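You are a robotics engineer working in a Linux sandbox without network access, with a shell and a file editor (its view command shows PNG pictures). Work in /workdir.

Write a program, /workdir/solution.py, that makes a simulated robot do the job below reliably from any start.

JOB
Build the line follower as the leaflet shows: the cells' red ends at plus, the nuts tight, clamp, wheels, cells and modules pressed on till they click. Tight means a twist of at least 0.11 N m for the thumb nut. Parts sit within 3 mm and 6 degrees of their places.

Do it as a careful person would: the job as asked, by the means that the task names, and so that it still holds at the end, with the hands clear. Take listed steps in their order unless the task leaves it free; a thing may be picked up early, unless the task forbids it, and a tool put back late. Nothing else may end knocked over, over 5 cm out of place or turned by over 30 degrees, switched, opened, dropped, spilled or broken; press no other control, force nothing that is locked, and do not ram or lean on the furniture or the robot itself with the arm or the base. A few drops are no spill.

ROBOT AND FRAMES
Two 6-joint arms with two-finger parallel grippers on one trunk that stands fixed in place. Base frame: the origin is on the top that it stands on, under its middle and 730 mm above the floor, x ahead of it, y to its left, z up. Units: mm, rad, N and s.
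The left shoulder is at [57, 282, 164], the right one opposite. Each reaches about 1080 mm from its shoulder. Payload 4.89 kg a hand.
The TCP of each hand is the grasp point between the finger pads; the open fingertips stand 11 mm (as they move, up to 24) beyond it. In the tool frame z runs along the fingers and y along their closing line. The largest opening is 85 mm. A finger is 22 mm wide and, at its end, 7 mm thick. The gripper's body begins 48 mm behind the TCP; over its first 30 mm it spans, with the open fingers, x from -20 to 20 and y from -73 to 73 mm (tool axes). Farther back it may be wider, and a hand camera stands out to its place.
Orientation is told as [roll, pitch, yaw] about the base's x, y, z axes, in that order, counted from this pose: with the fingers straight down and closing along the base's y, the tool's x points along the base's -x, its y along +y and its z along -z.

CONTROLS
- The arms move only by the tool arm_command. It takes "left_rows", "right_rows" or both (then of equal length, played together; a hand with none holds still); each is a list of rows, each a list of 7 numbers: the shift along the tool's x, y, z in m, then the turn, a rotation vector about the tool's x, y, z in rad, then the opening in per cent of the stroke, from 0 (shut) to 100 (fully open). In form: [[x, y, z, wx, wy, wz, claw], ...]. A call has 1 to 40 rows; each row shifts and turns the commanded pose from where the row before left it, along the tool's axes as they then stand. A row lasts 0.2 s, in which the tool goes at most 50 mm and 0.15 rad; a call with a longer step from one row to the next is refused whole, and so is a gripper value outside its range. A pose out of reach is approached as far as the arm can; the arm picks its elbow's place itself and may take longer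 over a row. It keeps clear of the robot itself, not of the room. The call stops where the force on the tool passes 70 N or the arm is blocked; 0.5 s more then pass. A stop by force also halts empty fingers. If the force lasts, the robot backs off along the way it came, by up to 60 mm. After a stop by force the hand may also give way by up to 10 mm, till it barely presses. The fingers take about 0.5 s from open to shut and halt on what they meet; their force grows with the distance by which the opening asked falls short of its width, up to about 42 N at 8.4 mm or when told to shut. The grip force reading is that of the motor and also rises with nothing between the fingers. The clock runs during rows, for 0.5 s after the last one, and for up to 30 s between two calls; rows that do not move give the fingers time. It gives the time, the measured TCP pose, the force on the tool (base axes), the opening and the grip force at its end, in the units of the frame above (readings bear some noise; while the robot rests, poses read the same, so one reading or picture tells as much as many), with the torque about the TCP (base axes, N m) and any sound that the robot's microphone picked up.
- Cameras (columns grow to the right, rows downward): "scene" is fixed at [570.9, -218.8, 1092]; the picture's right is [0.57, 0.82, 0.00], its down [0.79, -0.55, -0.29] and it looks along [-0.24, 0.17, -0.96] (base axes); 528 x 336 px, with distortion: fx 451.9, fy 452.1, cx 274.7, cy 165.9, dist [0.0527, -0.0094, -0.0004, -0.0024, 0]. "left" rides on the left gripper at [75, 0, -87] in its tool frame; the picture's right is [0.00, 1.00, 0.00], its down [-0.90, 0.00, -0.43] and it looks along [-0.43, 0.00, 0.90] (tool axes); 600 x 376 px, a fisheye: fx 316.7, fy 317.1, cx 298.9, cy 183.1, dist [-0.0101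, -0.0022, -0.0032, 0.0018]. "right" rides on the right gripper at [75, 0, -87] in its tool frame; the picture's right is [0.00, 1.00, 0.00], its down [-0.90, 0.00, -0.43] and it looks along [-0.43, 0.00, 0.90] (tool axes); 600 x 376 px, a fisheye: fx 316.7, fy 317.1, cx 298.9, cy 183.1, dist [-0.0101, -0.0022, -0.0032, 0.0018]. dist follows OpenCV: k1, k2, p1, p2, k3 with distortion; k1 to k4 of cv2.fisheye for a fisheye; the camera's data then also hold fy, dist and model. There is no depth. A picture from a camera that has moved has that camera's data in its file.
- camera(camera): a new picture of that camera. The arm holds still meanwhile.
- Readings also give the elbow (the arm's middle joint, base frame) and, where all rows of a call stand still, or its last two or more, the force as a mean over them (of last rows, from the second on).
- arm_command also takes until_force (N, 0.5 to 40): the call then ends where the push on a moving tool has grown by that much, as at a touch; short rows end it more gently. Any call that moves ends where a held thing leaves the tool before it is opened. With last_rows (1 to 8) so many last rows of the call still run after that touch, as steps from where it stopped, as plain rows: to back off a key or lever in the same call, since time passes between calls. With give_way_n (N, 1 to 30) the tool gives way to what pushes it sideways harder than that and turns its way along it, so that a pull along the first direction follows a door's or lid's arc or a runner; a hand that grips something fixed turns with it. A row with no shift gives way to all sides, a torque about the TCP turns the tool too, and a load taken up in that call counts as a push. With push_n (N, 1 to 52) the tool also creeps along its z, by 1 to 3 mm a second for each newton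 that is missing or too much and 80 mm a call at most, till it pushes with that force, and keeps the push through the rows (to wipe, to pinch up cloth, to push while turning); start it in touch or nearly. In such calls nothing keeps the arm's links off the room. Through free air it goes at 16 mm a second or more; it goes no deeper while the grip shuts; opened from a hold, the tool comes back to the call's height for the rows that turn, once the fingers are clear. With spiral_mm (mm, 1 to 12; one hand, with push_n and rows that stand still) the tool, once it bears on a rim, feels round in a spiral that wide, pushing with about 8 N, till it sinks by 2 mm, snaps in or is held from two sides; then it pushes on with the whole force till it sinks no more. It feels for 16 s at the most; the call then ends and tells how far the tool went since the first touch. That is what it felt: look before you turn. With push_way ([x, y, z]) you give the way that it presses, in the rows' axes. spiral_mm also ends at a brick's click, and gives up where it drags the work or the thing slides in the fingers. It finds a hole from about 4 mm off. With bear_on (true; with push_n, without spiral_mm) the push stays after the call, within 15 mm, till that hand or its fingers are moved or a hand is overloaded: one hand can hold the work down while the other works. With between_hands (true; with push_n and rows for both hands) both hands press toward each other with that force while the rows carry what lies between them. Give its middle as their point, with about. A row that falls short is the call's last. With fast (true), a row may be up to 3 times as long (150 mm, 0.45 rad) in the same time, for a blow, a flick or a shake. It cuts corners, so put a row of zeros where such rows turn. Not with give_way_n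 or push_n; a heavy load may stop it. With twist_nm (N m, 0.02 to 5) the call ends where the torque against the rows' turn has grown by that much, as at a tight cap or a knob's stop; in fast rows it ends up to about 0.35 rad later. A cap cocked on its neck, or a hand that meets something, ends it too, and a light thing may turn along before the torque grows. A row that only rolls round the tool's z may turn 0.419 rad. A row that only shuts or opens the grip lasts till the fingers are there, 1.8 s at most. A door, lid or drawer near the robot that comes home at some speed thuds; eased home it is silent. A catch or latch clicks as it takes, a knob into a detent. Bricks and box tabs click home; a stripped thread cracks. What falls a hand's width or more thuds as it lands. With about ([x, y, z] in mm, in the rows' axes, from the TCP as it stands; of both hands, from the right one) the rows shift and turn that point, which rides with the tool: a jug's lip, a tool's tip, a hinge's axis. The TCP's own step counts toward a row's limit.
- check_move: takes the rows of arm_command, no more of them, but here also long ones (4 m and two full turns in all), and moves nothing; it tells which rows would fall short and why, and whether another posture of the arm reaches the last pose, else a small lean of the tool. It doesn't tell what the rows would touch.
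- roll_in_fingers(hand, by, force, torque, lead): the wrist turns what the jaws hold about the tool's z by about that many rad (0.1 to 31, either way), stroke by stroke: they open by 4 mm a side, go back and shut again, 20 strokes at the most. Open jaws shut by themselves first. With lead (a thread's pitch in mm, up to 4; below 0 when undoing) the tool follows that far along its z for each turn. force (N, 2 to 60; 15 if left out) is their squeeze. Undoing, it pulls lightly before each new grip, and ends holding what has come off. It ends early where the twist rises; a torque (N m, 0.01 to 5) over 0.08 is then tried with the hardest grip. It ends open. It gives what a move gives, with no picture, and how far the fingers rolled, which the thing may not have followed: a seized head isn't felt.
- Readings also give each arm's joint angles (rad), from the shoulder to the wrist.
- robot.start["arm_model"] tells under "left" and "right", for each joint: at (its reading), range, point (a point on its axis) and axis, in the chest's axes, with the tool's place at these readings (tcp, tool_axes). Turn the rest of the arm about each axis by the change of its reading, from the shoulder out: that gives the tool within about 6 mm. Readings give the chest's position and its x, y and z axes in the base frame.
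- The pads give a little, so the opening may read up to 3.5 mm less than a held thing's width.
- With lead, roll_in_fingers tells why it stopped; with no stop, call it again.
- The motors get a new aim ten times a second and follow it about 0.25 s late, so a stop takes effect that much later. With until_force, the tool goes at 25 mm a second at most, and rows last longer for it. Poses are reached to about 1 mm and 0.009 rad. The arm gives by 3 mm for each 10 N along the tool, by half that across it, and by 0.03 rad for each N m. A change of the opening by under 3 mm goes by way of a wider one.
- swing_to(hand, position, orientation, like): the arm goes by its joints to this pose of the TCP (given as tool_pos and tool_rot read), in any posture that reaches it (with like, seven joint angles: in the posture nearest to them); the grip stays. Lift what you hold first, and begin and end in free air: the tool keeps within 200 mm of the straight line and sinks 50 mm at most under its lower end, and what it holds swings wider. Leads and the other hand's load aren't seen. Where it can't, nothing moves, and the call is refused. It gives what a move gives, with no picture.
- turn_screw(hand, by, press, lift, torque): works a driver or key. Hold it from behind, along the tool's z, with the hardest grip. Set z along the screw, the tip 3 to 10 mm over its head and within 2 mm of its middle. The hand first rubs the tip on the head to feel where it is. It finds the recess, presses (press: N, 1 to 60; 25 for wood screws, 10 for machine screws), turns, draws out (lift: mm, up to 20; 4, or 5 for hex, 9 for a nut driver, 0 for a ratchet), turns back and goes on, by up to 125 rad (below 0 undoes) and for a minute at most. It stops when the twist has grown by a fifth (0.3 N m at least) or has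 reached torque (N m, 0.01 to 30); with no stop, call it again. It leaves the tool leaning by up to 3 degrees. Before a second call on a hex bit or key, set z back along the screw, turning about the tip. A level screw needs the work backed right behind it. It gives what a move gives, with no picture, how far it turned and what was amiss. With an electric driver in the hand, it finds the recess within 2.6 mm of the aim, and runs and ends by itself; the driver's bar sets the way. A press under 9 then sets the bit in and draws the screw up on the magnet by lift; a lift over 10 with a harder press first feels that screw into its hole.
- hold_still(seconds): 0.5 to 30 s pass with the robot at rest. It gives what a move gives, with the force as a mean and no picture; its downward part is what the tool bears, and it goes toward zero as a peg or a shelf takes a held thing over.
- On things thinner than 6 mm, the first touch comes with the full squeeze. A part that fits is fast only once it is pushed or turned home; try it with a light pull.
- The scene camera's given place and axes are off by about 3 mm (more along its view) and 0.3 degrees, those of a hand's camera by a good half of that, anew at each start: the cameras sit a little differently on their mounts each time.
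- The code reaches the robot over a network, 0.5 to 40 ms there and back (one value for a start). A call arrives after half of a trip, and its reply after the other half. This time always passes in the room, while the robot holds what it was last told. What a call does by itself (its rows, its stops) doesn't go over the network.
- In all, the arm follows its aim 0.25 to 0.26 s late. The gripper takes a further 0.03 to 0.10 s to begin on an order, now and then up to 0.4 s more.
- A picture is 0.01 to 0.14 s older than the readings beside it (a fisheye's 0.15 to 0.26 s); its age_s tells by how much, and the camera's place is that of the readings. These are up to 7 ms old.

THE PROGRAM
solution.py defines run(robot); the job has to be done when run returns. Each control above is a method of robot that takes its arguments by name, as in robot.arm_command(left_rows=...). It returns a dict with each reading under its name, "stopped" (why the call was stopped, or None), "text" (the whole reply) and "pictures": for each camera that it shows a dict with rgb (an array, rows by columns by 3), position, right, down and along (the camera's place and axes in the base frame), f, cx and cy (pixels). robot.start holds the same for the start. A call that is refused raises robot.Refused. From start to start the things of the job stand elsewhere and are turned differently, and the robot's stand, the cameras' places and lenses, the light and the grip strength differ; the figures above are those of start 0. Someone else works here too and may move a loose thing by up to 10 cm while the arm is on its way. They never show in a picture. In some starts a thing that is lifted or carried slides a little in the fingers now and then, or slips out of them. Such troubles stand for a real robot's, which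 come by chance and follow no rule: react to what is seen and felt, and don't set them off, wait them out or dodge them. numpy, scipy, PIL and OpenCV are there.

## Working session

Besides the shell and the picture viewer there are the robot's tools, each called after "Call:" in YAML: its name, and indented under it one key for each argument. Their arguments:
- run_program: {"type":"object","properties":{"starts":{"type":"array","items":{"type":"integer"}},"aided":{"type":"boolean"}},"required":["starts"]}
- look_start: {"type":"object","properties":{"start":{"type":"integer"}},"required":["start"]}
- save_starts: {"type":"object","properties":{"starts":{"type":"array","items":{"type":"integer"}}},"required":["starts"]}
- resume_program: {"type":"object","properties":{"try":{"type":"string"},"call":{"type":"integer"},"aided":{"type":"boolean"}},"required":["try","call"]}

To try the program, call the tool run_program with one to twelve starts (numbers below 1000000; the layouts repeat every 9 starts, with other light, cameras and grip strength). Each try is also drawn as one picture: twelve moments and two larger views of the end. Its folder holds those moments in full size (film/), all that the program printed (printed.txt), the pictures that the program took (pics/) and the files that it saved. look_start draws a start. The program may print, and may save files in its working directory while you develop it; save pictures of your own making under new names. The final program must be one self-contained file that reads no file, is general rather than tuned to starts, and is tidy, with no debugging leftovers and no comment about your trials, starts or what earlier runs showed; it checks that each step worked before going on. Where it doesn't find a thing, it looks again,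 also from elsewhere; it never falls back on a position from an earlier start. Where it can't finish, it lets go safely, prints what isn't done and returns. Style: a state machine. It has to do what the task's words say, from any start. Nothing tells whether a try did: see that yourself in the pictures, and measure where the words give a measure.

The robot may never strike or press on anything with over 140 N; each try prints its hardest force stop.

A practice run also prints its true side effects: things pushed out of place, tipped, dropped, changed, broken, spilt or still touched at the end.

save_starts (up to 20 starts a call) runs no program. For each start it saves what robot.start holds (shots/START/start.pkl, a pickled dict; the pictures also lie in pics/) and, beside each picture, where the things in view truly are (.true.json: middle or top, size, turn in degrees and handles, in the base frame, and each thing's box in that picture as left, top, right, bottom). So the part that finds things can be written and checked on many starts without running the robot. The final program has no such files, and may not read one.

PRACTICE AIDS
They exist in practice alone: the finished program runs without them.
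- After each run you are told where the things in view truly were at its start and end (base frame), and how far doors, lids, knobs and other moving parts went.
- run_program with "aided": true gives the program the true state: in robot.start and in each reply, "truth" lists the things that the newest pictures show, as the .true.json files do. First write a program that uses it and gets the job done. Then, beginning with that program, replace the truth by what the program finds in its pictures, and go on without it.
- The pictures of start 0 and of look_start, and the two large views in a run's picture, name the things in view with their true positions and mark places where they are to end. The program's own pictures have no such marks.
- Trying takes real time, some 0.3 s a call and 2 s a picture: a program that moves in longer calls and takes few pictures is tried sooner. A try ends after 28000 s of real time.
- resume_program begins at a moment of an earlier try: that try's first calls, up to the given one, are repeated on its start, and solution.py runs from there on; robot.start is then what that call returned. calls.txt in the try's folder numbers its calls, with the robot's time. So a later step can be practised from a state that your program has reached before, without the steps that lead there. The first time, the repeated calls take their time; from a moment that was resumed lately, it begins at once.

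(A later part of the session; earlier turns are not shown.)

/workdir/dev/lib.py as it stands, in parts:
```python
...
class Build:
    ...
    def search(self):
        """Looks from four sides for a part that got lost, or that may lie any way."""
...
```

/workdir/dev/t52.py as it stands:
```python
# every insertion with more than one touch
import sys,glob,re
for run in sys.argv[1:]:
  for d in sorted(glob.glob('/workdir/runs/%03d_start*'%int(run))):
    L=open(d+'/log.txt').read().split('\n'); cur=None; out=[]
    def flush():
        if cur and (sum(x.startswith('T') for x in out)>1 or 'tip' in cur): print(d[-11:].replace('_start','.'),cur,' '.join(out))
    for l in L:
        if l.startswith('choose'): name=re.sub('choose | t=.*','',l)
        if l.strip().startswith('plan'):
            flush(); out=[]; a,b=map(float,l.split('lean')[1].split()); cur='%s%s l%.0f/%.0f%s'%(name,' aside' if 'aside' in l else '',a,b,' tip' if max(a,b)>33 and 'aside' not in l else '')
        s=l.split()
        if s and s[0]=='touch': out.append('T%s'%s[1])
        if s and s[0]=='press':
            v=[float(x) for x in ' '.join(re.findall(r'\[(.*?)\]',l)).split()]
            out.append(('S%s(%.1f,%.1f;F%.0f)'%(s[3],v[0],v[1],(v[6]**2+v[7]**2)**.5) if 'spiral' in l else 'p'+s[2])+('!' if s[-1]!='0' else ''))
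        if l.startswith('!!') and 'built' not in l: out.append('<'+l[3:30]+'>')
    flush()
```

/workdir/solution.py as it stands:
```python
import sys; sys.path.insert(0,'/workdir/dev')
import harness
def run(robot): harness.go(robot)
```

Call:
run_program:
  starts: [48,49,50,51,52,56,57,59]
  aided: true

```text
start 48: the program ran to its end; ended at 1813 s after 920 calls; force stops 0; side effects: lf nut1 on the floor; picture: runs/031_start48/film.png
truly, at the start (base frame, mm): drive motor middle [203.0, -171.0, 20.0], turned 135.0 degrees; drive motor middle [482.0, 108.0, 20.0], turned 135.0 degrees; top deck middle [81.0, -209.0, 17.0], turned 45.0 degrees; deck pillar middle [173.0, -350.0, 27.0], turned 45.0 degrees; deck pillar middle [210.0, -313.0, 27.0], turned 45.0 degrees; deck pillar middle [247.0, -276.0, 27.0], turned 45.0 degrees; deck pillar middle [284.0, -240.0, 27.0], turned 45.0 degrees; motor clamp middle [468.0, 281.0, 14.0], turned 45.0 degrees; drive wheel middle [125.0, -100.0, 37.0], turned 135.0 degrees; drive wheel middle [411.0, 186.0, 37.0], turned 135.0 degrees; robot cell middle [508.0, 242.0, 18.0], turned 45.0 degrees; robot cell middle [547.0, 203.0, 18.0], turned -135.0 degrees; line sensor middle [336.0, -187.0, 15.0], turned 45.0 degrees; thumb nut middle [562.0, 18.0, 16.0], turned 45.0 degrees; thumb nut middle [599.0, 54.0, 16.0], turned 45.0 degrees; thumb nut middle [636.0, 91.0, 16.0], turned 45.0 degrees
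truly, at the end (base frame, mm): drive motor middle [279.0, -25.0, 39.0], turned 136.0 degrees; drive motor middle [334.0, 32.0, 39.0], turned 135.0 degrees; top deck middle [329.0, -18.0, 71.0], turned 46.0 degrees; deck pillar middle [357.0, -94.0, 46.0], turned 27.0 degrees; deck pillar middle [300.0, 58.0, 46.0], turned 45.0 degrees; motor clamp middle [307.0, 3.0, 56.0], turned 45.0 degrees; drive wheel middle [253.0, -24.0, 39.0], turned 135.0 degrees; drive wheel middle [332.0, 57.0, 39.0], turned 136.0 degrees; robot cell middle [344.0, -33.0, 40.0], turned 46.0 degrees; robot cell middle [366.0, -55.0, 39.0], turned 46.0 degrees; line sensor middle [398.0, -87.0, 34.0], turned 46.0 degrees; thumb nut middle [252.0, 10.0, 75.0], turned 44.0 degrees; thumb nut middle [-25.0, -588.0, -723.0], turned 91.0 degrees; thumb nut middle [405.0, -46.0, 75.0], turned -81.0 degrees; thumb nut middle [300.0, 58.0, 75.0], turned 29.0 degrees; robot controller middle [595.0, 154.0, 20.0], turned 135.0 degrees
carry: the motor slipped out
carry: the pillar slipped out
carry: the thumb nut slipped out
insert: the thumb nut does not go into its place
carry: the thumb nut slipped out
choose: there is no way to take the thumb nut 4
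choose: there is no way to take the thumb nut 4
survey: not every thumb nut was found
/workdir/dev/harness.py:19: UserWarning: Gimbal lock detected. Setting third angle to zero since it is not possible to uniquely determine all angles.
  print(' ',*map(fmt,a),file=F,flush=True)
survey: not every thumb nut was found
survey: not every thumb nut was found
survey: not every thumb nut was found
Not done: thumb nut 4, sonar, motor driver, controller

start 49: the program ran to its end; ended at 1846 s after 938 calls; force stops 0; side effects: none; picture: runs/031_start49/film.png
truly, at the start (base frame, mm): drive motor middle [203.0, -171.0, 20.0], turned 135.0 degrees; drive motor middle [482.0, 108.0, 20.0], turned 135.0 degrees; top deck middle [81.0, -209.0, 17.0], turned 45.0 degrees; deck pillar middle [173.0, -350.0, 27.0], turned 45.0 degrees; deck pillar middle [210.0, -313.0, 27.0], turned 45.0 degrees; deck pillar middle [247.0, -276.0, 27.0], turned 45.0 degrees; deck pillar middle [284.0, -240.0, 27.0], turned 45.0 degrees; motor clamp middle [468.0, 281.0, 14.0], turned 45.0 degrees; drive wheel middle [125.0, -100.0, 37.0], turned 135.0 degrees; drive wheel middle [411.0, 186.0, 37.0], turned 135.0 degrees; robot cell middle [508.0, 242.0, 18.0], turned 45.0 degrees; robot cell middle [547.0, 203.0, 18.0], turned -135.0 degrees; line sensor middle [336.0, -187.0, 15.0], turned 45.0 degrees; thumb nut middle [562.0, 18.0, 16.0], turned 45.0 degrees; thumb nut middle [599.0, 54.0, 16.0], turned 45.0 degrees; thumb nut middle [636.0, 91.0, 16.0], turned 45.0 degrees
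truly, at the end (base frame, mm): drive motor middle [279.0, -24.0, 39.0], turned 135.0 degrees; drive motor middle [334.0, 32.0, 39.0], turned 136.0 degrees; top deck middle [328.0, -18.0, 71.0], turned 46.0 degrees; deck pillar middle [405.0, -45.0, 46.0], turned 71.0 degrees; deck pillar middle [357.0, -93.0, 46.0], turned 24.0 degrees; motor clamp middle [307.0, 3.0, 56.0], turned 45.0 degrees; drive wheel middle [253.0, -23.0, 39.0], turned 135.0 degrees; drive wheel middle [332.0, 58.0, 39.0], turned 136.0 degrees; robot cell middle [344.0, -33.0, 39.0], turned 45.0 degrees; robot cell middle [366.0, -55.0, 39.0], turned 46.0 degrees; line sensor middle [398.0, -86.0, 34.0], turned 45.0 degrees; thumb nut middle [299.0, 59.0, 75.0], turned -157.0 degrees; thumb nut middle [405.0, -45.0, 75.0], turned 15.0 degrees; thumb nut middle [252.0, 10.0, 75.0], turned -5.0 degrees; thumb nut middle [357.0, -94.0, 75.0], turned 88.0 degrees; robot controller middle [328.0, -18.0, 79.0], turned 46.0 degrees
carry: the line sensor slipped out
carry: the thumb nut slipped out
grasp: the thumb nut is not between the fingers
carry: the thumb nut slipped out
grasp: the thumb nut is not between the fingers
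insert: the thumb nut slipped out
carry: the thumb nut slipped out
The line follower is built.

start 50: the program ran to its end; ended at 1619 s after 867 calls; force stops 0; side effects: none; picture: runs/031_start50/film.png
truly, at the start (base frame, mm): drive motor middle [274.0, -100.0, 20.0], turned 135.0 degrees; drive motor middle [553.0, 179.0, 20.0], turned 135.0 degrees; top deck middle [152.0, -138.0, 17.0], turned 45.0 degrees; deck pillar middle [244.0, -279.0, 27.0], turned 45.0 degrees; deck pillar middle [281.0, -243.0, 27.0], turned 45.0 degrees; deck pillar middle [317.0, -206.0, 27.0], turned 45.0 degrees; deck pillar middle [354.0, -169.0, 27.0], turned 45.0 degrees; motor clamp middle [539.0, 352.0, 14.0], turned 45.0 degrees; drive wheel middle [196.0, -30.0, 37.0], turned 135.0 degrees; drive wheel middle [482.0, 257.0, 37.0], turned 135.0 degrees; robot cell middle [578.0, 313.0, 18.0], turned 45.0 degrees; robot cell middle [617.0, 274.0, 18.0], turned -135.0 degrees; line sensor middle [407.0, -117.0, 15.0], turned 45.0 degrees; thumb nut middle [633.0, 88.0, 16.0], turned 45.0 degrees; thumb nut middle [670.0, 125.0, 16.0], turned 45.0 degrees; thumb nut middle [706.0, 162.0, 16.0], turned 45.0 degrees
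truly, at the end (base frame, mm): drive motor middle [350.0, 46.0, 39.0], turned 135.0 degrees; drive motor middle [405.0, 102.0, 39.0], turned 135.0 degrees; top deck middle [399.0, 52.0, 71.0], turned 45.0 degrees; deck pillar middle [476.0, 24.0, 46.0], turned 110.0 degrees; deck pillar middle [428.0, -23.0, 46.0], turned 44.0 degrees; deck pillar middle [323.0, 80.0, 46.0], turned 68.0 degrees; motor clamp middle [378.0, 74.0, 56.0], turned 45.0 degrees; drive wheel middle [324.0, 48.0, 39.0], turned 135.0 degrees; drive wheel middle [404.0, 128.0, 39.0], turned 135.0 degrees; robot cell middle [415.0, 37.0, 39.0], turned 45.0 degrees; robot cell middle [437.0, 15.0, 39.0], turned 45.0 degrees; line sensor middle [469.0, -16.0, 34.0], turned 46.0 degrees; thumb nut middle [476.0, 25.0, 75.0], turned 75.0 degrees; thumb nut middle [371.0, 129.0, 75.0], turned 27.0 degrees; thumb nut middle [323.0, 81.0, 75.0], turned 44.0 degrees; thumb nut middle [428.0, -24.0, 75.0], turned 27.0 degrees
carry: the motor slipped out
carry: the pillar slipped out
carry: the pillar slipped out
carry: the pillar slipped out
carry: the thumb nut slipped out
carry: the thumb nut slipped out
The line follower is built.

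start 51: the program ran to its end; ended at 1419 s after 707 calls; force stops 0; side effects: none; picture: runs/031_start51/film.png
truly, at the start (base frame, mm): drive motor middle [203.0, -171.0, 20.0], turned 135.0 degrees; drive motor middle [482.0, 108.0, 20.0], turned 135.0 degrees; top deck middle [81.0, -209.0, 17.0], turned 45.0 degrees; deck pillar middle [173.0, -350.0, 27.0], turned 45.0 degrees; deck pillar middle [210.0, -313.0, 27.0], turned 45.0 degrees; deck pillar middle [247.0, -276.0, 27.0], turned 45.0 degrees; deck pillar middle [284.0, -240.0, 27.0], turned 45.0 degrees; motor clamp middle [468.0, 281.0, 14.0], turned 45.0 degrees; drive wheel middle [125.0, -100.0, 37.0], turned 135.0 degrees; drive wheel middle [411.0, 186.0, 37.0], turned 135.0 degrees; robot cell middle [508.0, 242.0, 18.0], turned 45.0 degrees; robot cell middle [547.0, 203.0, 18.0], turned -135.0 degrees; line sensor middle [336.0, -187.0, 15.0], turned 45.0 degrees; thumb nut middle [562.0, 18.0, 16.0], turned 45.0 degrees; thumb nut middle [599.0, 54.0, 16.0], turned 45.0 degrees; thumb nut middle [636.0, 91.0, 16.0], turned 45.0 degrees
truly, at the end (base frame, mm): drive motor middle [279.0, -23.0, 39.0], turned 135.0 degrees; drive motor middle [336.0, 32.0, 39.0], turned 135.0 degrees; top deck middle [328.0, -17.0, 71.0], turned 45.0 degrees; deck pillar middle [405.0, -46.0, 46.0], turned -48.0 degrees; deck pillar middle [357.0, -94.0, 46.0], turned 47.0 degrees; motor clamp middle [308.0, 4.0, 56.0], turned 44.0 degrees; drive wheel middle [253.0, -21.0, 39.0], turned 135.0 degrees; drive wheel middle [334.0, 58.0, 39.0], turned 135.0 degrees; robot cell middle [344.0, -33.0, 39.0], turned 45.0 degrees; robot cell middle [366.0, -55.0, 40.0], turned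 45.0 degrees; line sensor middle [398.0, -87.0, 34.0], turned 45.0 degrees; thumb nut middle [357.0, -94.0, 75.0], turned 18.0 degrees; thumb nut middle [253.0, 11.0, 75.0], turned 41.0 degrees; thumb nut middle [405.0, -46.0, 75.0], turned 20.0 degrees; thumb nut middle [301.0, 59.0, 75.0], turned 41.0 degrees; robot controller middle [328.0, -17.0, 79.0], turned 45.0 degrees
carry: the wheel slipped out
carry: the pillar slipped out
carry: the thumb nut slipped out
carry: the thumb nut slipped out
The line follower is built.

start 52: the program ran to its end; ended at 1018 s after 492 calls; force stops 0; side effects: none; picture: runs/031_start52/film.png
truly, at the start (base frame, mm): drive motor middle [203.0, -171.0, 20.0], turned 135.0 degrees; drive motor middle [482.0, 108.0, 20.0], turned 135.0 degrees; top deck middle [81.0, -209.0, 17.0], turned 45.0 degrees; deck pillar middle [173.0, -350.0, 27.0], turned 45.0 degrees; deck pillar middle [210.0, -313.0, 27.0], turned 45.0 degrees; deck pillar middle [247.0, -276.0, 27.0], turned 45.0 degrees; deck pillar middle [284.0, -240.0, 27.0], turned 45.0 degrees; motor clamp middle [468.0, 281.0, 14.0], turned 45.0 degrees; drive wheel middle [125.0, -100.0, 37.0], turned 135.0 degrees; drive wheel middle [411.0, 186.0, 37.0], turned 135.0 degrees; robot cell middle [508.0, 242.0, 18.0], turned 45.0 degrees; robot cell middle [547.0, 203.0, 18.0], turned -135.0 degrees; line sensor middle [336.0, -187.0, 15.0], turned 45.0 degrees; thumb nut middle [562.0, 18.0, 16.0], turned 45.0 degrees; thumb nut middle [599.0, 54.0, 16.0], turned 45.0 degrees; thumb nut middle [636.0, 91.0, 16.0], turned 45.0 degrees
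truly, at the end (base frame, mm): drive motor middle [280.0, -24.0, 39.0], turned 135.0 degrees; drive motor middle [335.0, 31.0, 39.0], turned 135.0 degrees; top deck middle [329.0, -18.0, 72.0], turned 45.0 degrees; deck pillar middle [406.0, -45.0, 46.0], turned 69.0 degrees; deck pillar middle [301.0, 58.0, 46.0], turned -152.0 degrees; motor clamp middle [308.0, 3.0, 56.0], turned 45.0 degrees; drive wheel middle [254.0, -23.0, 39.0], turned 135.0 degrees; drive wheel middle [334.0, 57.0, 39.0], turned 135.0 degrees; robot cell middle [345.0, -33.0, 39.0], turned 45.0 degrees; robot cell middle [367.0, -55.0, 40.0], turned 45.0 degrees; line sensor middle [399.0, -87.0, 34.0], turned 45.0 degrees; thumb nut middle [562.0, 18.0, 16.0], turned 45.0 degrees; thumb nut middle [368.0, 39.0, 20.0], turned 40.0 degrees; thumb nut middle [636.0, 91.0, 16.0], turned 45.0 degrees; thumb nut middle [672.0, 128.0, 16.0], turned 45.0 degrees; robot controller middle [595.0, 154.0, 20.0], turned 135.0 degrees
carry: the clamp slipped out
carry: the cell slipped out
carry: the pillar slipped out
carry: the thumb nut slipped out
choose: there is no way to take the thumb nut 1
choose: there is no way to take the thumb nut 1
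choose: there is no way to take the thumb nut 1
choose: there is no way to take the thumb nut 1
choose: there is no way to take the thumb nut 1
choose: there is no way to take the thumb nut 1
Not done: thumb nut 1, thumb nut 2, thumb nut 3, thumb nut 4, sonar, motor driver, controller

start 56: the program ran to its end; ended at 1658 s after 852 calls; force stops 0; side effects: none; picture: runs/031_start56/film.png
truly, at the start (base frame, mm): drive motor middle [274.0, -100.0, 20.0], turned 135.0 degrees; drive motor middle [553.0, 179.0, 20.0], turned 135.0 degrees; top deck middle [152.0, -138.0, 17.0], turned 45.0 degrees; deck pillar middle [244.0, -279.0, 27.0], turned 45.0 degrees; deck pillar middle [281.0, -243.0, 27.0], turned 45.0 degrees; deck pillar middle [317.0, -206.0, 27.0], turned 45.0 degrees; deck pillar middle [354.0, -169.0, 27.0], turned 45.0 degrees; motor clamp middle [539.0, 352.0, 14.0], turned 45.0 degrees; drive wheel middle [196.0, -30.0, 37.0], turned 135.0 degrees; drive wheel middle [482.0, 257.0, 37.0], turned 135.0 degrees; robot cell middle [578.0, 313.0, 18.0], turned 45.0 degrees; robot cell middle [617.0, 274.0, 18.0], turned -135.0 degrees; line sensor middle [407.0, -117.0, 15.0], turned 45.0 degrees; thumb nut middle [633.0, 88.0, 16.0], turned 45.0 degrees; thumb nut middle [670.0, 125.0, 16.0], turned 45.0 degrees; thumb nut middle [706.0, 162.0, 16.0], turned 45.0 degrees
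truly, at the end (base frame, mm): drive motor middle [350.0, 46.0, 39.0], turned 135.0 degrees; drive motor middle [405.0, 102.0, 39.0], turned 135.0 degrees; top deck middle [400.0, 52.0, 71.0], turned 45.0 degrees; deck pillar middle [476.0, 25.0, 46.0], turned -16.0 degrees; deck pillar middle [428.0, -24.0, 46.0], turned 41.0 degrees; deck pillar middle [371.0, 129.0, 46.0], turned 7.0 degrees; deck pillar middle [323.0, 81.0, 46.0], turned 68.0 degrees; motor clamp middle [378.0, 74.0, 56.0], turned 45.0 degrees; drive wheel middle [324.0, 48.0, 39.0], turned 135.0 degrees; drive wheel middle [403.0, 128.0, 39.0], turned 135.0 degrees; robot cell middle [415.0, 37.0, 40.0], turned 45.0 degrees; robot cell middle [437.0, 15.0, 39.0], turned 45.0 degrees; line sensor middle [469.0, -17.0, 34.0], turned 45.0 degrees; thumb nut middle [323.0, 81.0, 75.0], turned 42.0 degrees; thumb nut middle [371.0, 129.0, 75.0], turned 27.0 degrees; thumb nut middle [476.0, 24.0, 75.0], turned 2.0 degrees
grasp: the pillar slipped out
carry: the pillar slipped out
carry: the thumb nut slipped out
carry: the thumb nut slipped out
search: the arm did not get there
recover: the arm did not get there
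recover: the arm did not get there
The line follower is built.

start 57: the program ran to its end; ended at 1836 s after 973 calls; force stops 0; side effects: none; picture: runs/031_start57/film.png
truly, at the start (base frame, mm): drive motor middle [203.0, -171.0, 20.0], turned 135.0 degrees; drive motor middle [482.0, 108.0, 20.0], turned 135.0 degrees; top deck middle [81.0, -209.0, 17.0], turned 45.0 degrees; deck pillar middle [173.0, -350.0, 27.0], turned 45.0 degrees; deck pillar middle [210.0, -313.0, 27.0], turned 45.0 degrees; deck pillar middle [247.0, -276.0, 27.0], turned 45.0 degrees; deck pillar middle [284.0, -240.0, 27.0], turned 45.0 degrees; motor clamp middle [468.0, 281.0, 14.0], turned 45.0 degrees; drive wheel middle [125.0, -100.0, 37.0], turned 135.0 degrees; drive wheel middle [411.0, 186.0, 37.0], turned 135.0 degrees; robot cell middle [508.0, 242.0, 18.0], turned 45.0 degrees; robot cell middle [547.0, 203.0, 18.0], turned -135.0 degrees; line sensor middle [336.0, -187.0, 15.0], turned 45.0 degrees; thumb nut middle [562.0, 18.0, 16.0], turned 45.0 degrees; thumb nut middle [599.0, 54.0, 16.0], turned 45.0 degrees; thumb nut middle [636.0, 91.0, 16.0], turned 45.0 degrees
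truly, at the end (base frame, mm): drive motor middle [278.0, -24.0, 39.0], turned 135.0 degrees; drive motor middle [334.0, 32.0, 39.0], turned 135.0 degrees; top deck middle [328.0, -18.0, 71.0], turned 45.0 degrees; deck pillar middle [404.0, -46.0, 46.0], turned 51.0 degrees; deck pillar middle [356.0, -94.0, 46.0], turned 45.0 degrees; deck pillar middle [299.0, 59.0, 46.0], turned -154.0 degrees; motor clamp middle [307.0, 3.0, 56.0], turned 45.0 degrees; drive wheel middle [253.0, -23.0, 39.0], turned 135.0 degrees; drive wheel middle [332.0, 58.0, 39.0], turned 135.0 degrees; robot cell middle [343.0, -33.0, 39.0], turned 45.0 degrees; robot cell middle [365.0, -55.0, 40.0], turned 46.0 degrees; line sensor middle [397.0, -87.0, 34.0], turned 46.0 degrees; thumb nut middle [356.0, -94.0, 75.0], turned 14.0 degrees; thumb nut middle [300.0, 59.0, 75.0], turned 161.0 degrees; thumb nut middle [251.0, 11.0, 75.0], turned 55.0 degrees; thumb nut middle [404.0, -46.0, 75.0], turned 21.0 degrees
carry: the pillar slipped out
carry: the pillar slipped out
carry: the thumb nut slipped out
carry: the thumb nut slipped out
carry: the thumb nut slipped out
carry: the sonar slipped out
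The line follower is built.

start 59: the program ran to its end; ended at 1985 s after 999 calls; force stops 0; side effects: none; picture: runs/031_start59/film.png
truly, at the start (base frame, mm): drive motor middle [274.0, -100.0, 20.0], turned 135.0 degrees; drive motor middle [553.0, 179.0, 20.0], turned 135.0 degrees; top deck middle [152.0, -138.0, 17.0], turned 45.0 degrees; deck pillar middle [244.0, -279.0, 27.0], turned 45.0 degrees; deck pillar middle [281.0, -243.0, 27.0], turned 45.0 degrees; deck pillar middle [317.0, -206.0, 27.0], turned 45.0 degrees; deck pillar middle [354.0, -169.0, 27.0], turned 45.0 degrees; motor clamp middle [539.0, 352.0, 14.0], turned 45.0 degrees; drive wheel middle [196.0, -30.0, 37.0], turned 135.0 degrees; drive wheel middle [482.0, 257.0, 37.0], turned 135.0 degrees; robot cell middle [578.0, 313.0, 18.0], turned 45.0 degrees; robot cell middle [617.0, 274.0, 18.0], turned -135.0 degrees; line sensor middle [407.0, -117.0, 15.0], turned 45.0 degrees; thumb nut middle [633.0, 88.0, 16.0], turned 45.0 degrees; thumb nut middle [670.0, 125.0, 16.0], turned 45.0 degrees; thumb nut middle [706.0, 162.0, 16.0], turned 45.0 degrees
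truly, at the end (base frame, mm): drive motor middle [349.0, 47.0, 39.0], turned 135.0 degrees; drive motor middle [405.0, 103.0, 39.0], turned 135.0 degrees; top deck middle [398.0, 52.0, 71.0], turned 45.0 degrees; deck pillar middle [475.0, 25.0, 46.0], turned -22.0 degrees; deck pillar middle [427.0, -24.0, 46.0], turned 51.0 degrees; deck pillar middle [371.0, 129.0, 46.0], turned 2.0 degrees; motor clamp middle [378.0, 74.0, 56.0], turned 45.0 degrees; drive wheel middle [323.0, 49.0, 39.0], turned 135.0 degrees; drive wheel middle [403.0, 128.0, 39.0], turned 135.0 degrees; robot cell middle [414.0, 37.0, 39.0], turned 45.0 degrees; robot cell middle [436.0, 16.0, 39.0], turned 45.0 degrees; line sensor middle [468.0, -16.0, 34.0], turned 45.0 degrees; thumb nut middle [475.0, 25.0, 75.0], turned 7.0 degrees; thumb nut middle [322.0, 81.0, 75.0], turned 138.0 degrees; thumb nut middle [370.0, 129.0, 75.0], turned 77.0 degrees; thumb nut middle [427.0, -23.0, 75.0], turned 57.0 degrees
carry: the motor slipped out
carry: the pillar slipped out
carry: the pillar slipped out
carry: the pillar slipped out
carry: the thumb nut slipped out
carry: the thumb nut slipped out
carry: the thumb nut slipped out
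carry: the thumb nut slipped out
The line follower is built.
```

```bash
cd /workdir && cp dev/solution_v1.py solution.py && python dev/t52.py 31 | cut -c1-220
```

```text
031.48 pillar 2 l55/35 tip T46.6 p46.5 T46.6 p46.5 S0.6(-1.9,0.8;F1)
031.48 thumb nut 1 l0/0 T5.4 p5.4 T4.0 p3.9
031.48 thumb nut 2 l0/0 T5.4 p5.4 T5.7 p5.7 T5.6 p5.6 T5.9 p5.9 T7.6 p6.2 p6.2 T8.1 p8.0 T6.7 p6.6 T6.7 p6.6 <insert: the thumb nut does > T1.1 p1.1
031.49 thumb nut 3 l0/0 T6.0 p6.0 T6.1 p6.0 T6.1 p6.1 T7.6 p7.5 T8.0 p7.5 T8.6 p8.5 T9.2 <insert: the thumb nut slipp>
031.50 first wheel l4/0 T8.7 p8.0 T0.1 p-0.1!
031.50 sonar l0/0 T6.5 p6.2 T4.5 p2.3 p-0.6!
031.57 thumb nut 3 l0/0 T5.4 p5.4 T5.5 p5.4 T6.1 p6.0 T6.1 p6.0 T6.4 p6.4 T5.1 p5.0
```

```bash
cd /workdir && cmp solution.py dev/solution_v1.py && echo "solution.py = v1" && python dev/lg.py 31 48 105 | grep -i "nut" ; python dev/lg.py 31 52 105 | grep -i nut; python dev/lg.py 31 49 105 | grep -i "nut 3"; python dev/lg.py 31 56 150 | grep -i "nut"; python dev/lg.py 31 57 105 | grep -i "nut 3"
```

```text
solution.py = v1
  thumb nut 1: touches 2 hovers 1; 
  thumb nut 2: touches 10 hovers 3;  DROP thumb nut 2 17 [228.1 -118.5 48.3];!! carry: the thumb nut slipped out; found thumb nut(492.1 -378.3 17.0 | -0 0 133); true slide [-0.6 0.4 1.7] tilt 0 1;!! insert: the thumb nut does not go into its place; found thumb nut(319.8 -302.9 16.6 | -0 -0 -50)
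  thumb nut 4: touches 0 hovers 1;  DROP thumb nut 15 17 [-33.6 -65.5 94.5];!! carry: the thumb nut slipped out; found thumb nut(199.8 -301.6 47.2 | -65 -28 81);!! choose: there is no way to take the thumb nut 4; found thumb nut(200.8 -300.9 42.9 | -27 -17 -147);!! choose: there is no way to take the thumb nut 4; found None;!! survey: not every thumb nut was found; found None;!! survey: not every thumb nut was found; found None;!! survey: not every thumb nut was found; found None;!! survey: not every thumb nut was found;!! Not done: thumb nut 4, sonar, motor driver, controller
  last: give_up thumb nut 4 t=1807 real=2431 call=815 pic=183
  thumb nut 1: touches 0 hovers 1;  DROP thumb nut 10 20 [38.6 25.0 99.8];!! carry: the thumb nut slipped out; found thumb nut(287.6 -232.9 21.1 | 90 0 174);!! choose: there is no way to take the thumb nut 1; found thumb nut(287.9 -232.9 20.9 | 90 0 173);!! choose: there is no way to take the thumb nut 1; found thumb nut(287.9 -233.0 20.7 | 90 -0 174);!! choose: there is no way to take the thumb nut 1; found thumb nut(287.9 -233.2 21.1 | 90 -0 174);!! choose: there is no way to take the thumb nut 1; found thumb nut(287.9 -233.1 20.9 | 90 0 175);!! choose: there is no way to take the thumb nut 1; found thumb nut(287.9 -233.0 20.8 | 90 -0 174);!! choose: there is no way to take the thumb nut 1;!! Not done: thumb nut 1, thumb nut 2, thumb nut 3, thumb nut 4, sonar, motor driver, controller
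  last: give_up thumb nut 1 t=986 real=1666 call=425 pic=120
  thumb nut 3: touches 11 hovers 8; !! grasp: the thumb nut is not between the fingers; forgot thumb nut(410.1 -384.7 15.9 | -0 -0 0) s1.00 p0.00 e0.00 g-2769; found thumb nut(468.3 -390.9 15.9 | 0 -0 -50); DROP thumb nut 12 18 [32.6 82.3 94.9];!! carry: the thumb nut slipped out; found thumb nut(304.8 -233.5 16.5 | 180 -0 -147); plan aside thumb nut(304.8 -233.5 16.5 | 180 -0 168) w 22.4 lean 45 45; true slide [-0.1 0.4 1.2] tilt 180 90; found thumb nut(118.4 -275.0 20.9 | -90 0 -136); plan aside thumb nut(118.4 -275.0 20.9 | 178 90 132) w 22.4 lean 0 0;!! grasp: the thumb nut is not between the fingers; found thumb nut(126.1 -267.7 21.3 | 90 -0 46); plan aside thumb nut(126.1 -267.7 21.3 | 180 90 136) w 22.4 lean 0 0; found thumb nut(320.5 -273.2 20.9 | -0 -90 102); plan aside thumb nut(320.5 -273.2 20.9 | 0 90 -78) w 22.4 lean 45 45; true slide [-0.4 0.2 -0.7] tilt 91 0; found thumb nut(98.8 -276.6 17.0 | 0 0 -101); true slide [-0.5 -0.5 0.9] tilt 0 7; true slide [-0.9 0.1 1.5] tilt 0 7;!! insert: the thumb nut slipped out; found thumb nut(253.6 -170.3 80.2 | 0 -0 1)
  thumb nut 2: touches 1 hovers 2;  DROP thumb nut 13 17 [34.3 -64.9 92.6];!! carry: the thumb nut slipped out; found thumb nut(353.7 -318.7 80.2 | 0 -0 -0)
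  thumb nut 4: touches 4 hovers 5;  DROP thumb nut 12 21 [40.0 -75.3 103.8];!! carry: the thumb nut slipped out; found thumb nut(383.6 -306.9 16.6 | -180 -0 -129); plan aside thumb nut(383.6 -306.9 16.6 | -180 -0 163) w 22.4 lean 45 45;!! search: the arm did not get there;!! recover: the arm did not get there;!! recover: the arm did not get there; found thumb nut(219.3 -270.9 20.4 | -90 -0 -96); plan aside thumb nut(219.3 -270.9 20.4 | -180 90 174) w 22.4 lean 10 10; found thumb nut(432.2 -312.8 20.7 | 179 90 84); plan aside thumb nut(432.2 -312.8 20.7 | -179 -90 -96) w 22.4 lean 35 55; true slide [3.6 0.9 3.7] tilt 0 0; found thumb nut(219.6 -273.5 16.9 | 0 -0 -40)
  thumb nut 3: touches 6 hovers 2;  DROP thumb nut 2 18 [190.8 -84.0 50.5];!! carry: the thumb nut slipped out; found thumb nut(435.6 -359.6 17.1 | -0 -0 -96)
```

```bash
cd /workdir && cat > dev/t55.py <<'E'
# first-press depth of nuts, with the found height and grip error
import sys,glob,re,numpy as np
A=[]
for run in sys.argv[1:]:
  for d in sorted(glob.glob('/workdir/runs/%03d_start*'%int(run))):
    on=False
    for l in open(d+'/log.txt'):
        s=l.split()
        if s[0]=='plan': on='seat thumb nut' in l; z=sh=None; first=True; tilt=float(s[-2])
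        if on and s[0]=='hover': z=float(re.search(r'\((\S+) (\S+) (\S+)',l).group(3))
        if on and s[0]=='shut': sh=[float(x) for x in re.search(r'\[(.*?)\]',l).group(1).split()][2]
        if on and s[0]=='press' and first and tilt<25: first=False; A.append((float(s[2]),z,sh,d[-11:]))
v=np.array([a[0] for a in A]); print(len(v),np.histogram(v,np.arange(2,7.1,0.25)))
for a in sorted(A)[-14:]: print(a)
z=np.array([a[1] for a in A]); ok=(z<20)&(v>3)&(v<5.3); print('z',np.percentile(z[z<20],[0,5,50,95,100]),'corr',np.corrcoef(v[ok],z[ok])[0,1],np.corrcoef(v[ok],np.array([a[2] for a in A])[ok])[0,1])
E
python dev/t55.py 24 25 30 31
```

```text
122 (array([ 0,  0,  0,  0,  1,  2, 17, 22, 30, 14, 11, 12,  7,  3,  2,  0,  1,
        0,  0,  0]), array([2.  , 2.25, 2.5 , 2.75, 3.  , 3.25, 3.5 , 3.75, 4.  , 4.25, 4.5 ,
       4.75, 5.  , 5.25, 5.5 , 5.75, 6.  , 6.25, 6.5 , 6.75, 7.  ]))
(4.9, 80.0, 0.3, '025_start24')
(5.0, 16.3, -0.2, '025_start24')
(5.0, 16.9, 1.1, '030_start36')
(5.0, 80.2, 0.5, '031_start56')
(5.1, 16.9, -0.7, '031_start56')
(5.2, 16.7, -0.6, '025_start26')
(5.2, 17.2, 0.9, '031_start51')
(5.2, 17.2, 1.0, '031_start49')
(5.4, 15.7, 0.3, '031_start48')
(5.4, 17.0, 0.1, '031_start48')
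(5.4, 17.1, -0.0, '031_start57')
(5.6, 15.3, -0.1, '030_start41')
(5.6, 16.7, 0.4, '025_start30')
(6.0, 17.0, 0.5, '031_start49')
z [15.3   15.4   15.8   16.995 17.2  ] corr 0.700183987330428 0.3288985687551329
```

```bash
cd /workdir; ls; ls src dev | head -120; cmp solution.py dev/solution_v1.py && echo same; wc -l solution.py src/*.py
```

```text
dev
pics
runs
shots
solution.py
src
start0
v
dev:
__pycache__
ba.py
build.py
cam.py
cfg.py
chassis.json
d0.npy
d2.npy
e1.py
e2.py
e3.py
e4.py
e5.py
ed.py
ends.py
final.py
fit0.py
fit_chassis.py
fit_parts.py
harness.py
layout.py
lg.py
lib.py
m.py
m2.npy
mont.py
nuttest.py
nuttest2.py
off.py
ortho.py
paints.pkl
pfit.py
phys.py
poses7.pkl
rd.py
solution_v1.py
stub.py
t1.py
t10.py
t11.py
t12.py
t13.py
t14.py
t15.py
t16.py
t17.py
t18.py
t19.py
t2.py
t20.py
t21.py
t22.py
t23.py
t24.py
t3.py
t30.py
t31.py
t32.py
t33.py
t34.py
t35.py
t36.py
t37.py
t4.py
t40.py
t41.py
t42.py
t43.py
t44.py
t45.py
t46.py
t47.py
t48.py
t49.py
t5.py
t50.py
t51.py
t52.py
t53.py
t54.py
t55.py
t6.py
t7.py
t8.py
t9.py
tz.py
xlib.py

src:
a_geometry.py
b_camera.py
c_arm.py
d_kit.py
e_vision.py
f_search.py
g_plan.py
h_job.py
same
  1787 solution.py
   175 src/a_geometry.py
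    60 src/b_camera.py
   169 src/c_arm.py
   209 src/d_kit.py
   260 src/e_vision.py
   272 src/f_search.py
   247 src/g_plan.py
   426 src/h_job.py
  3605 total
```

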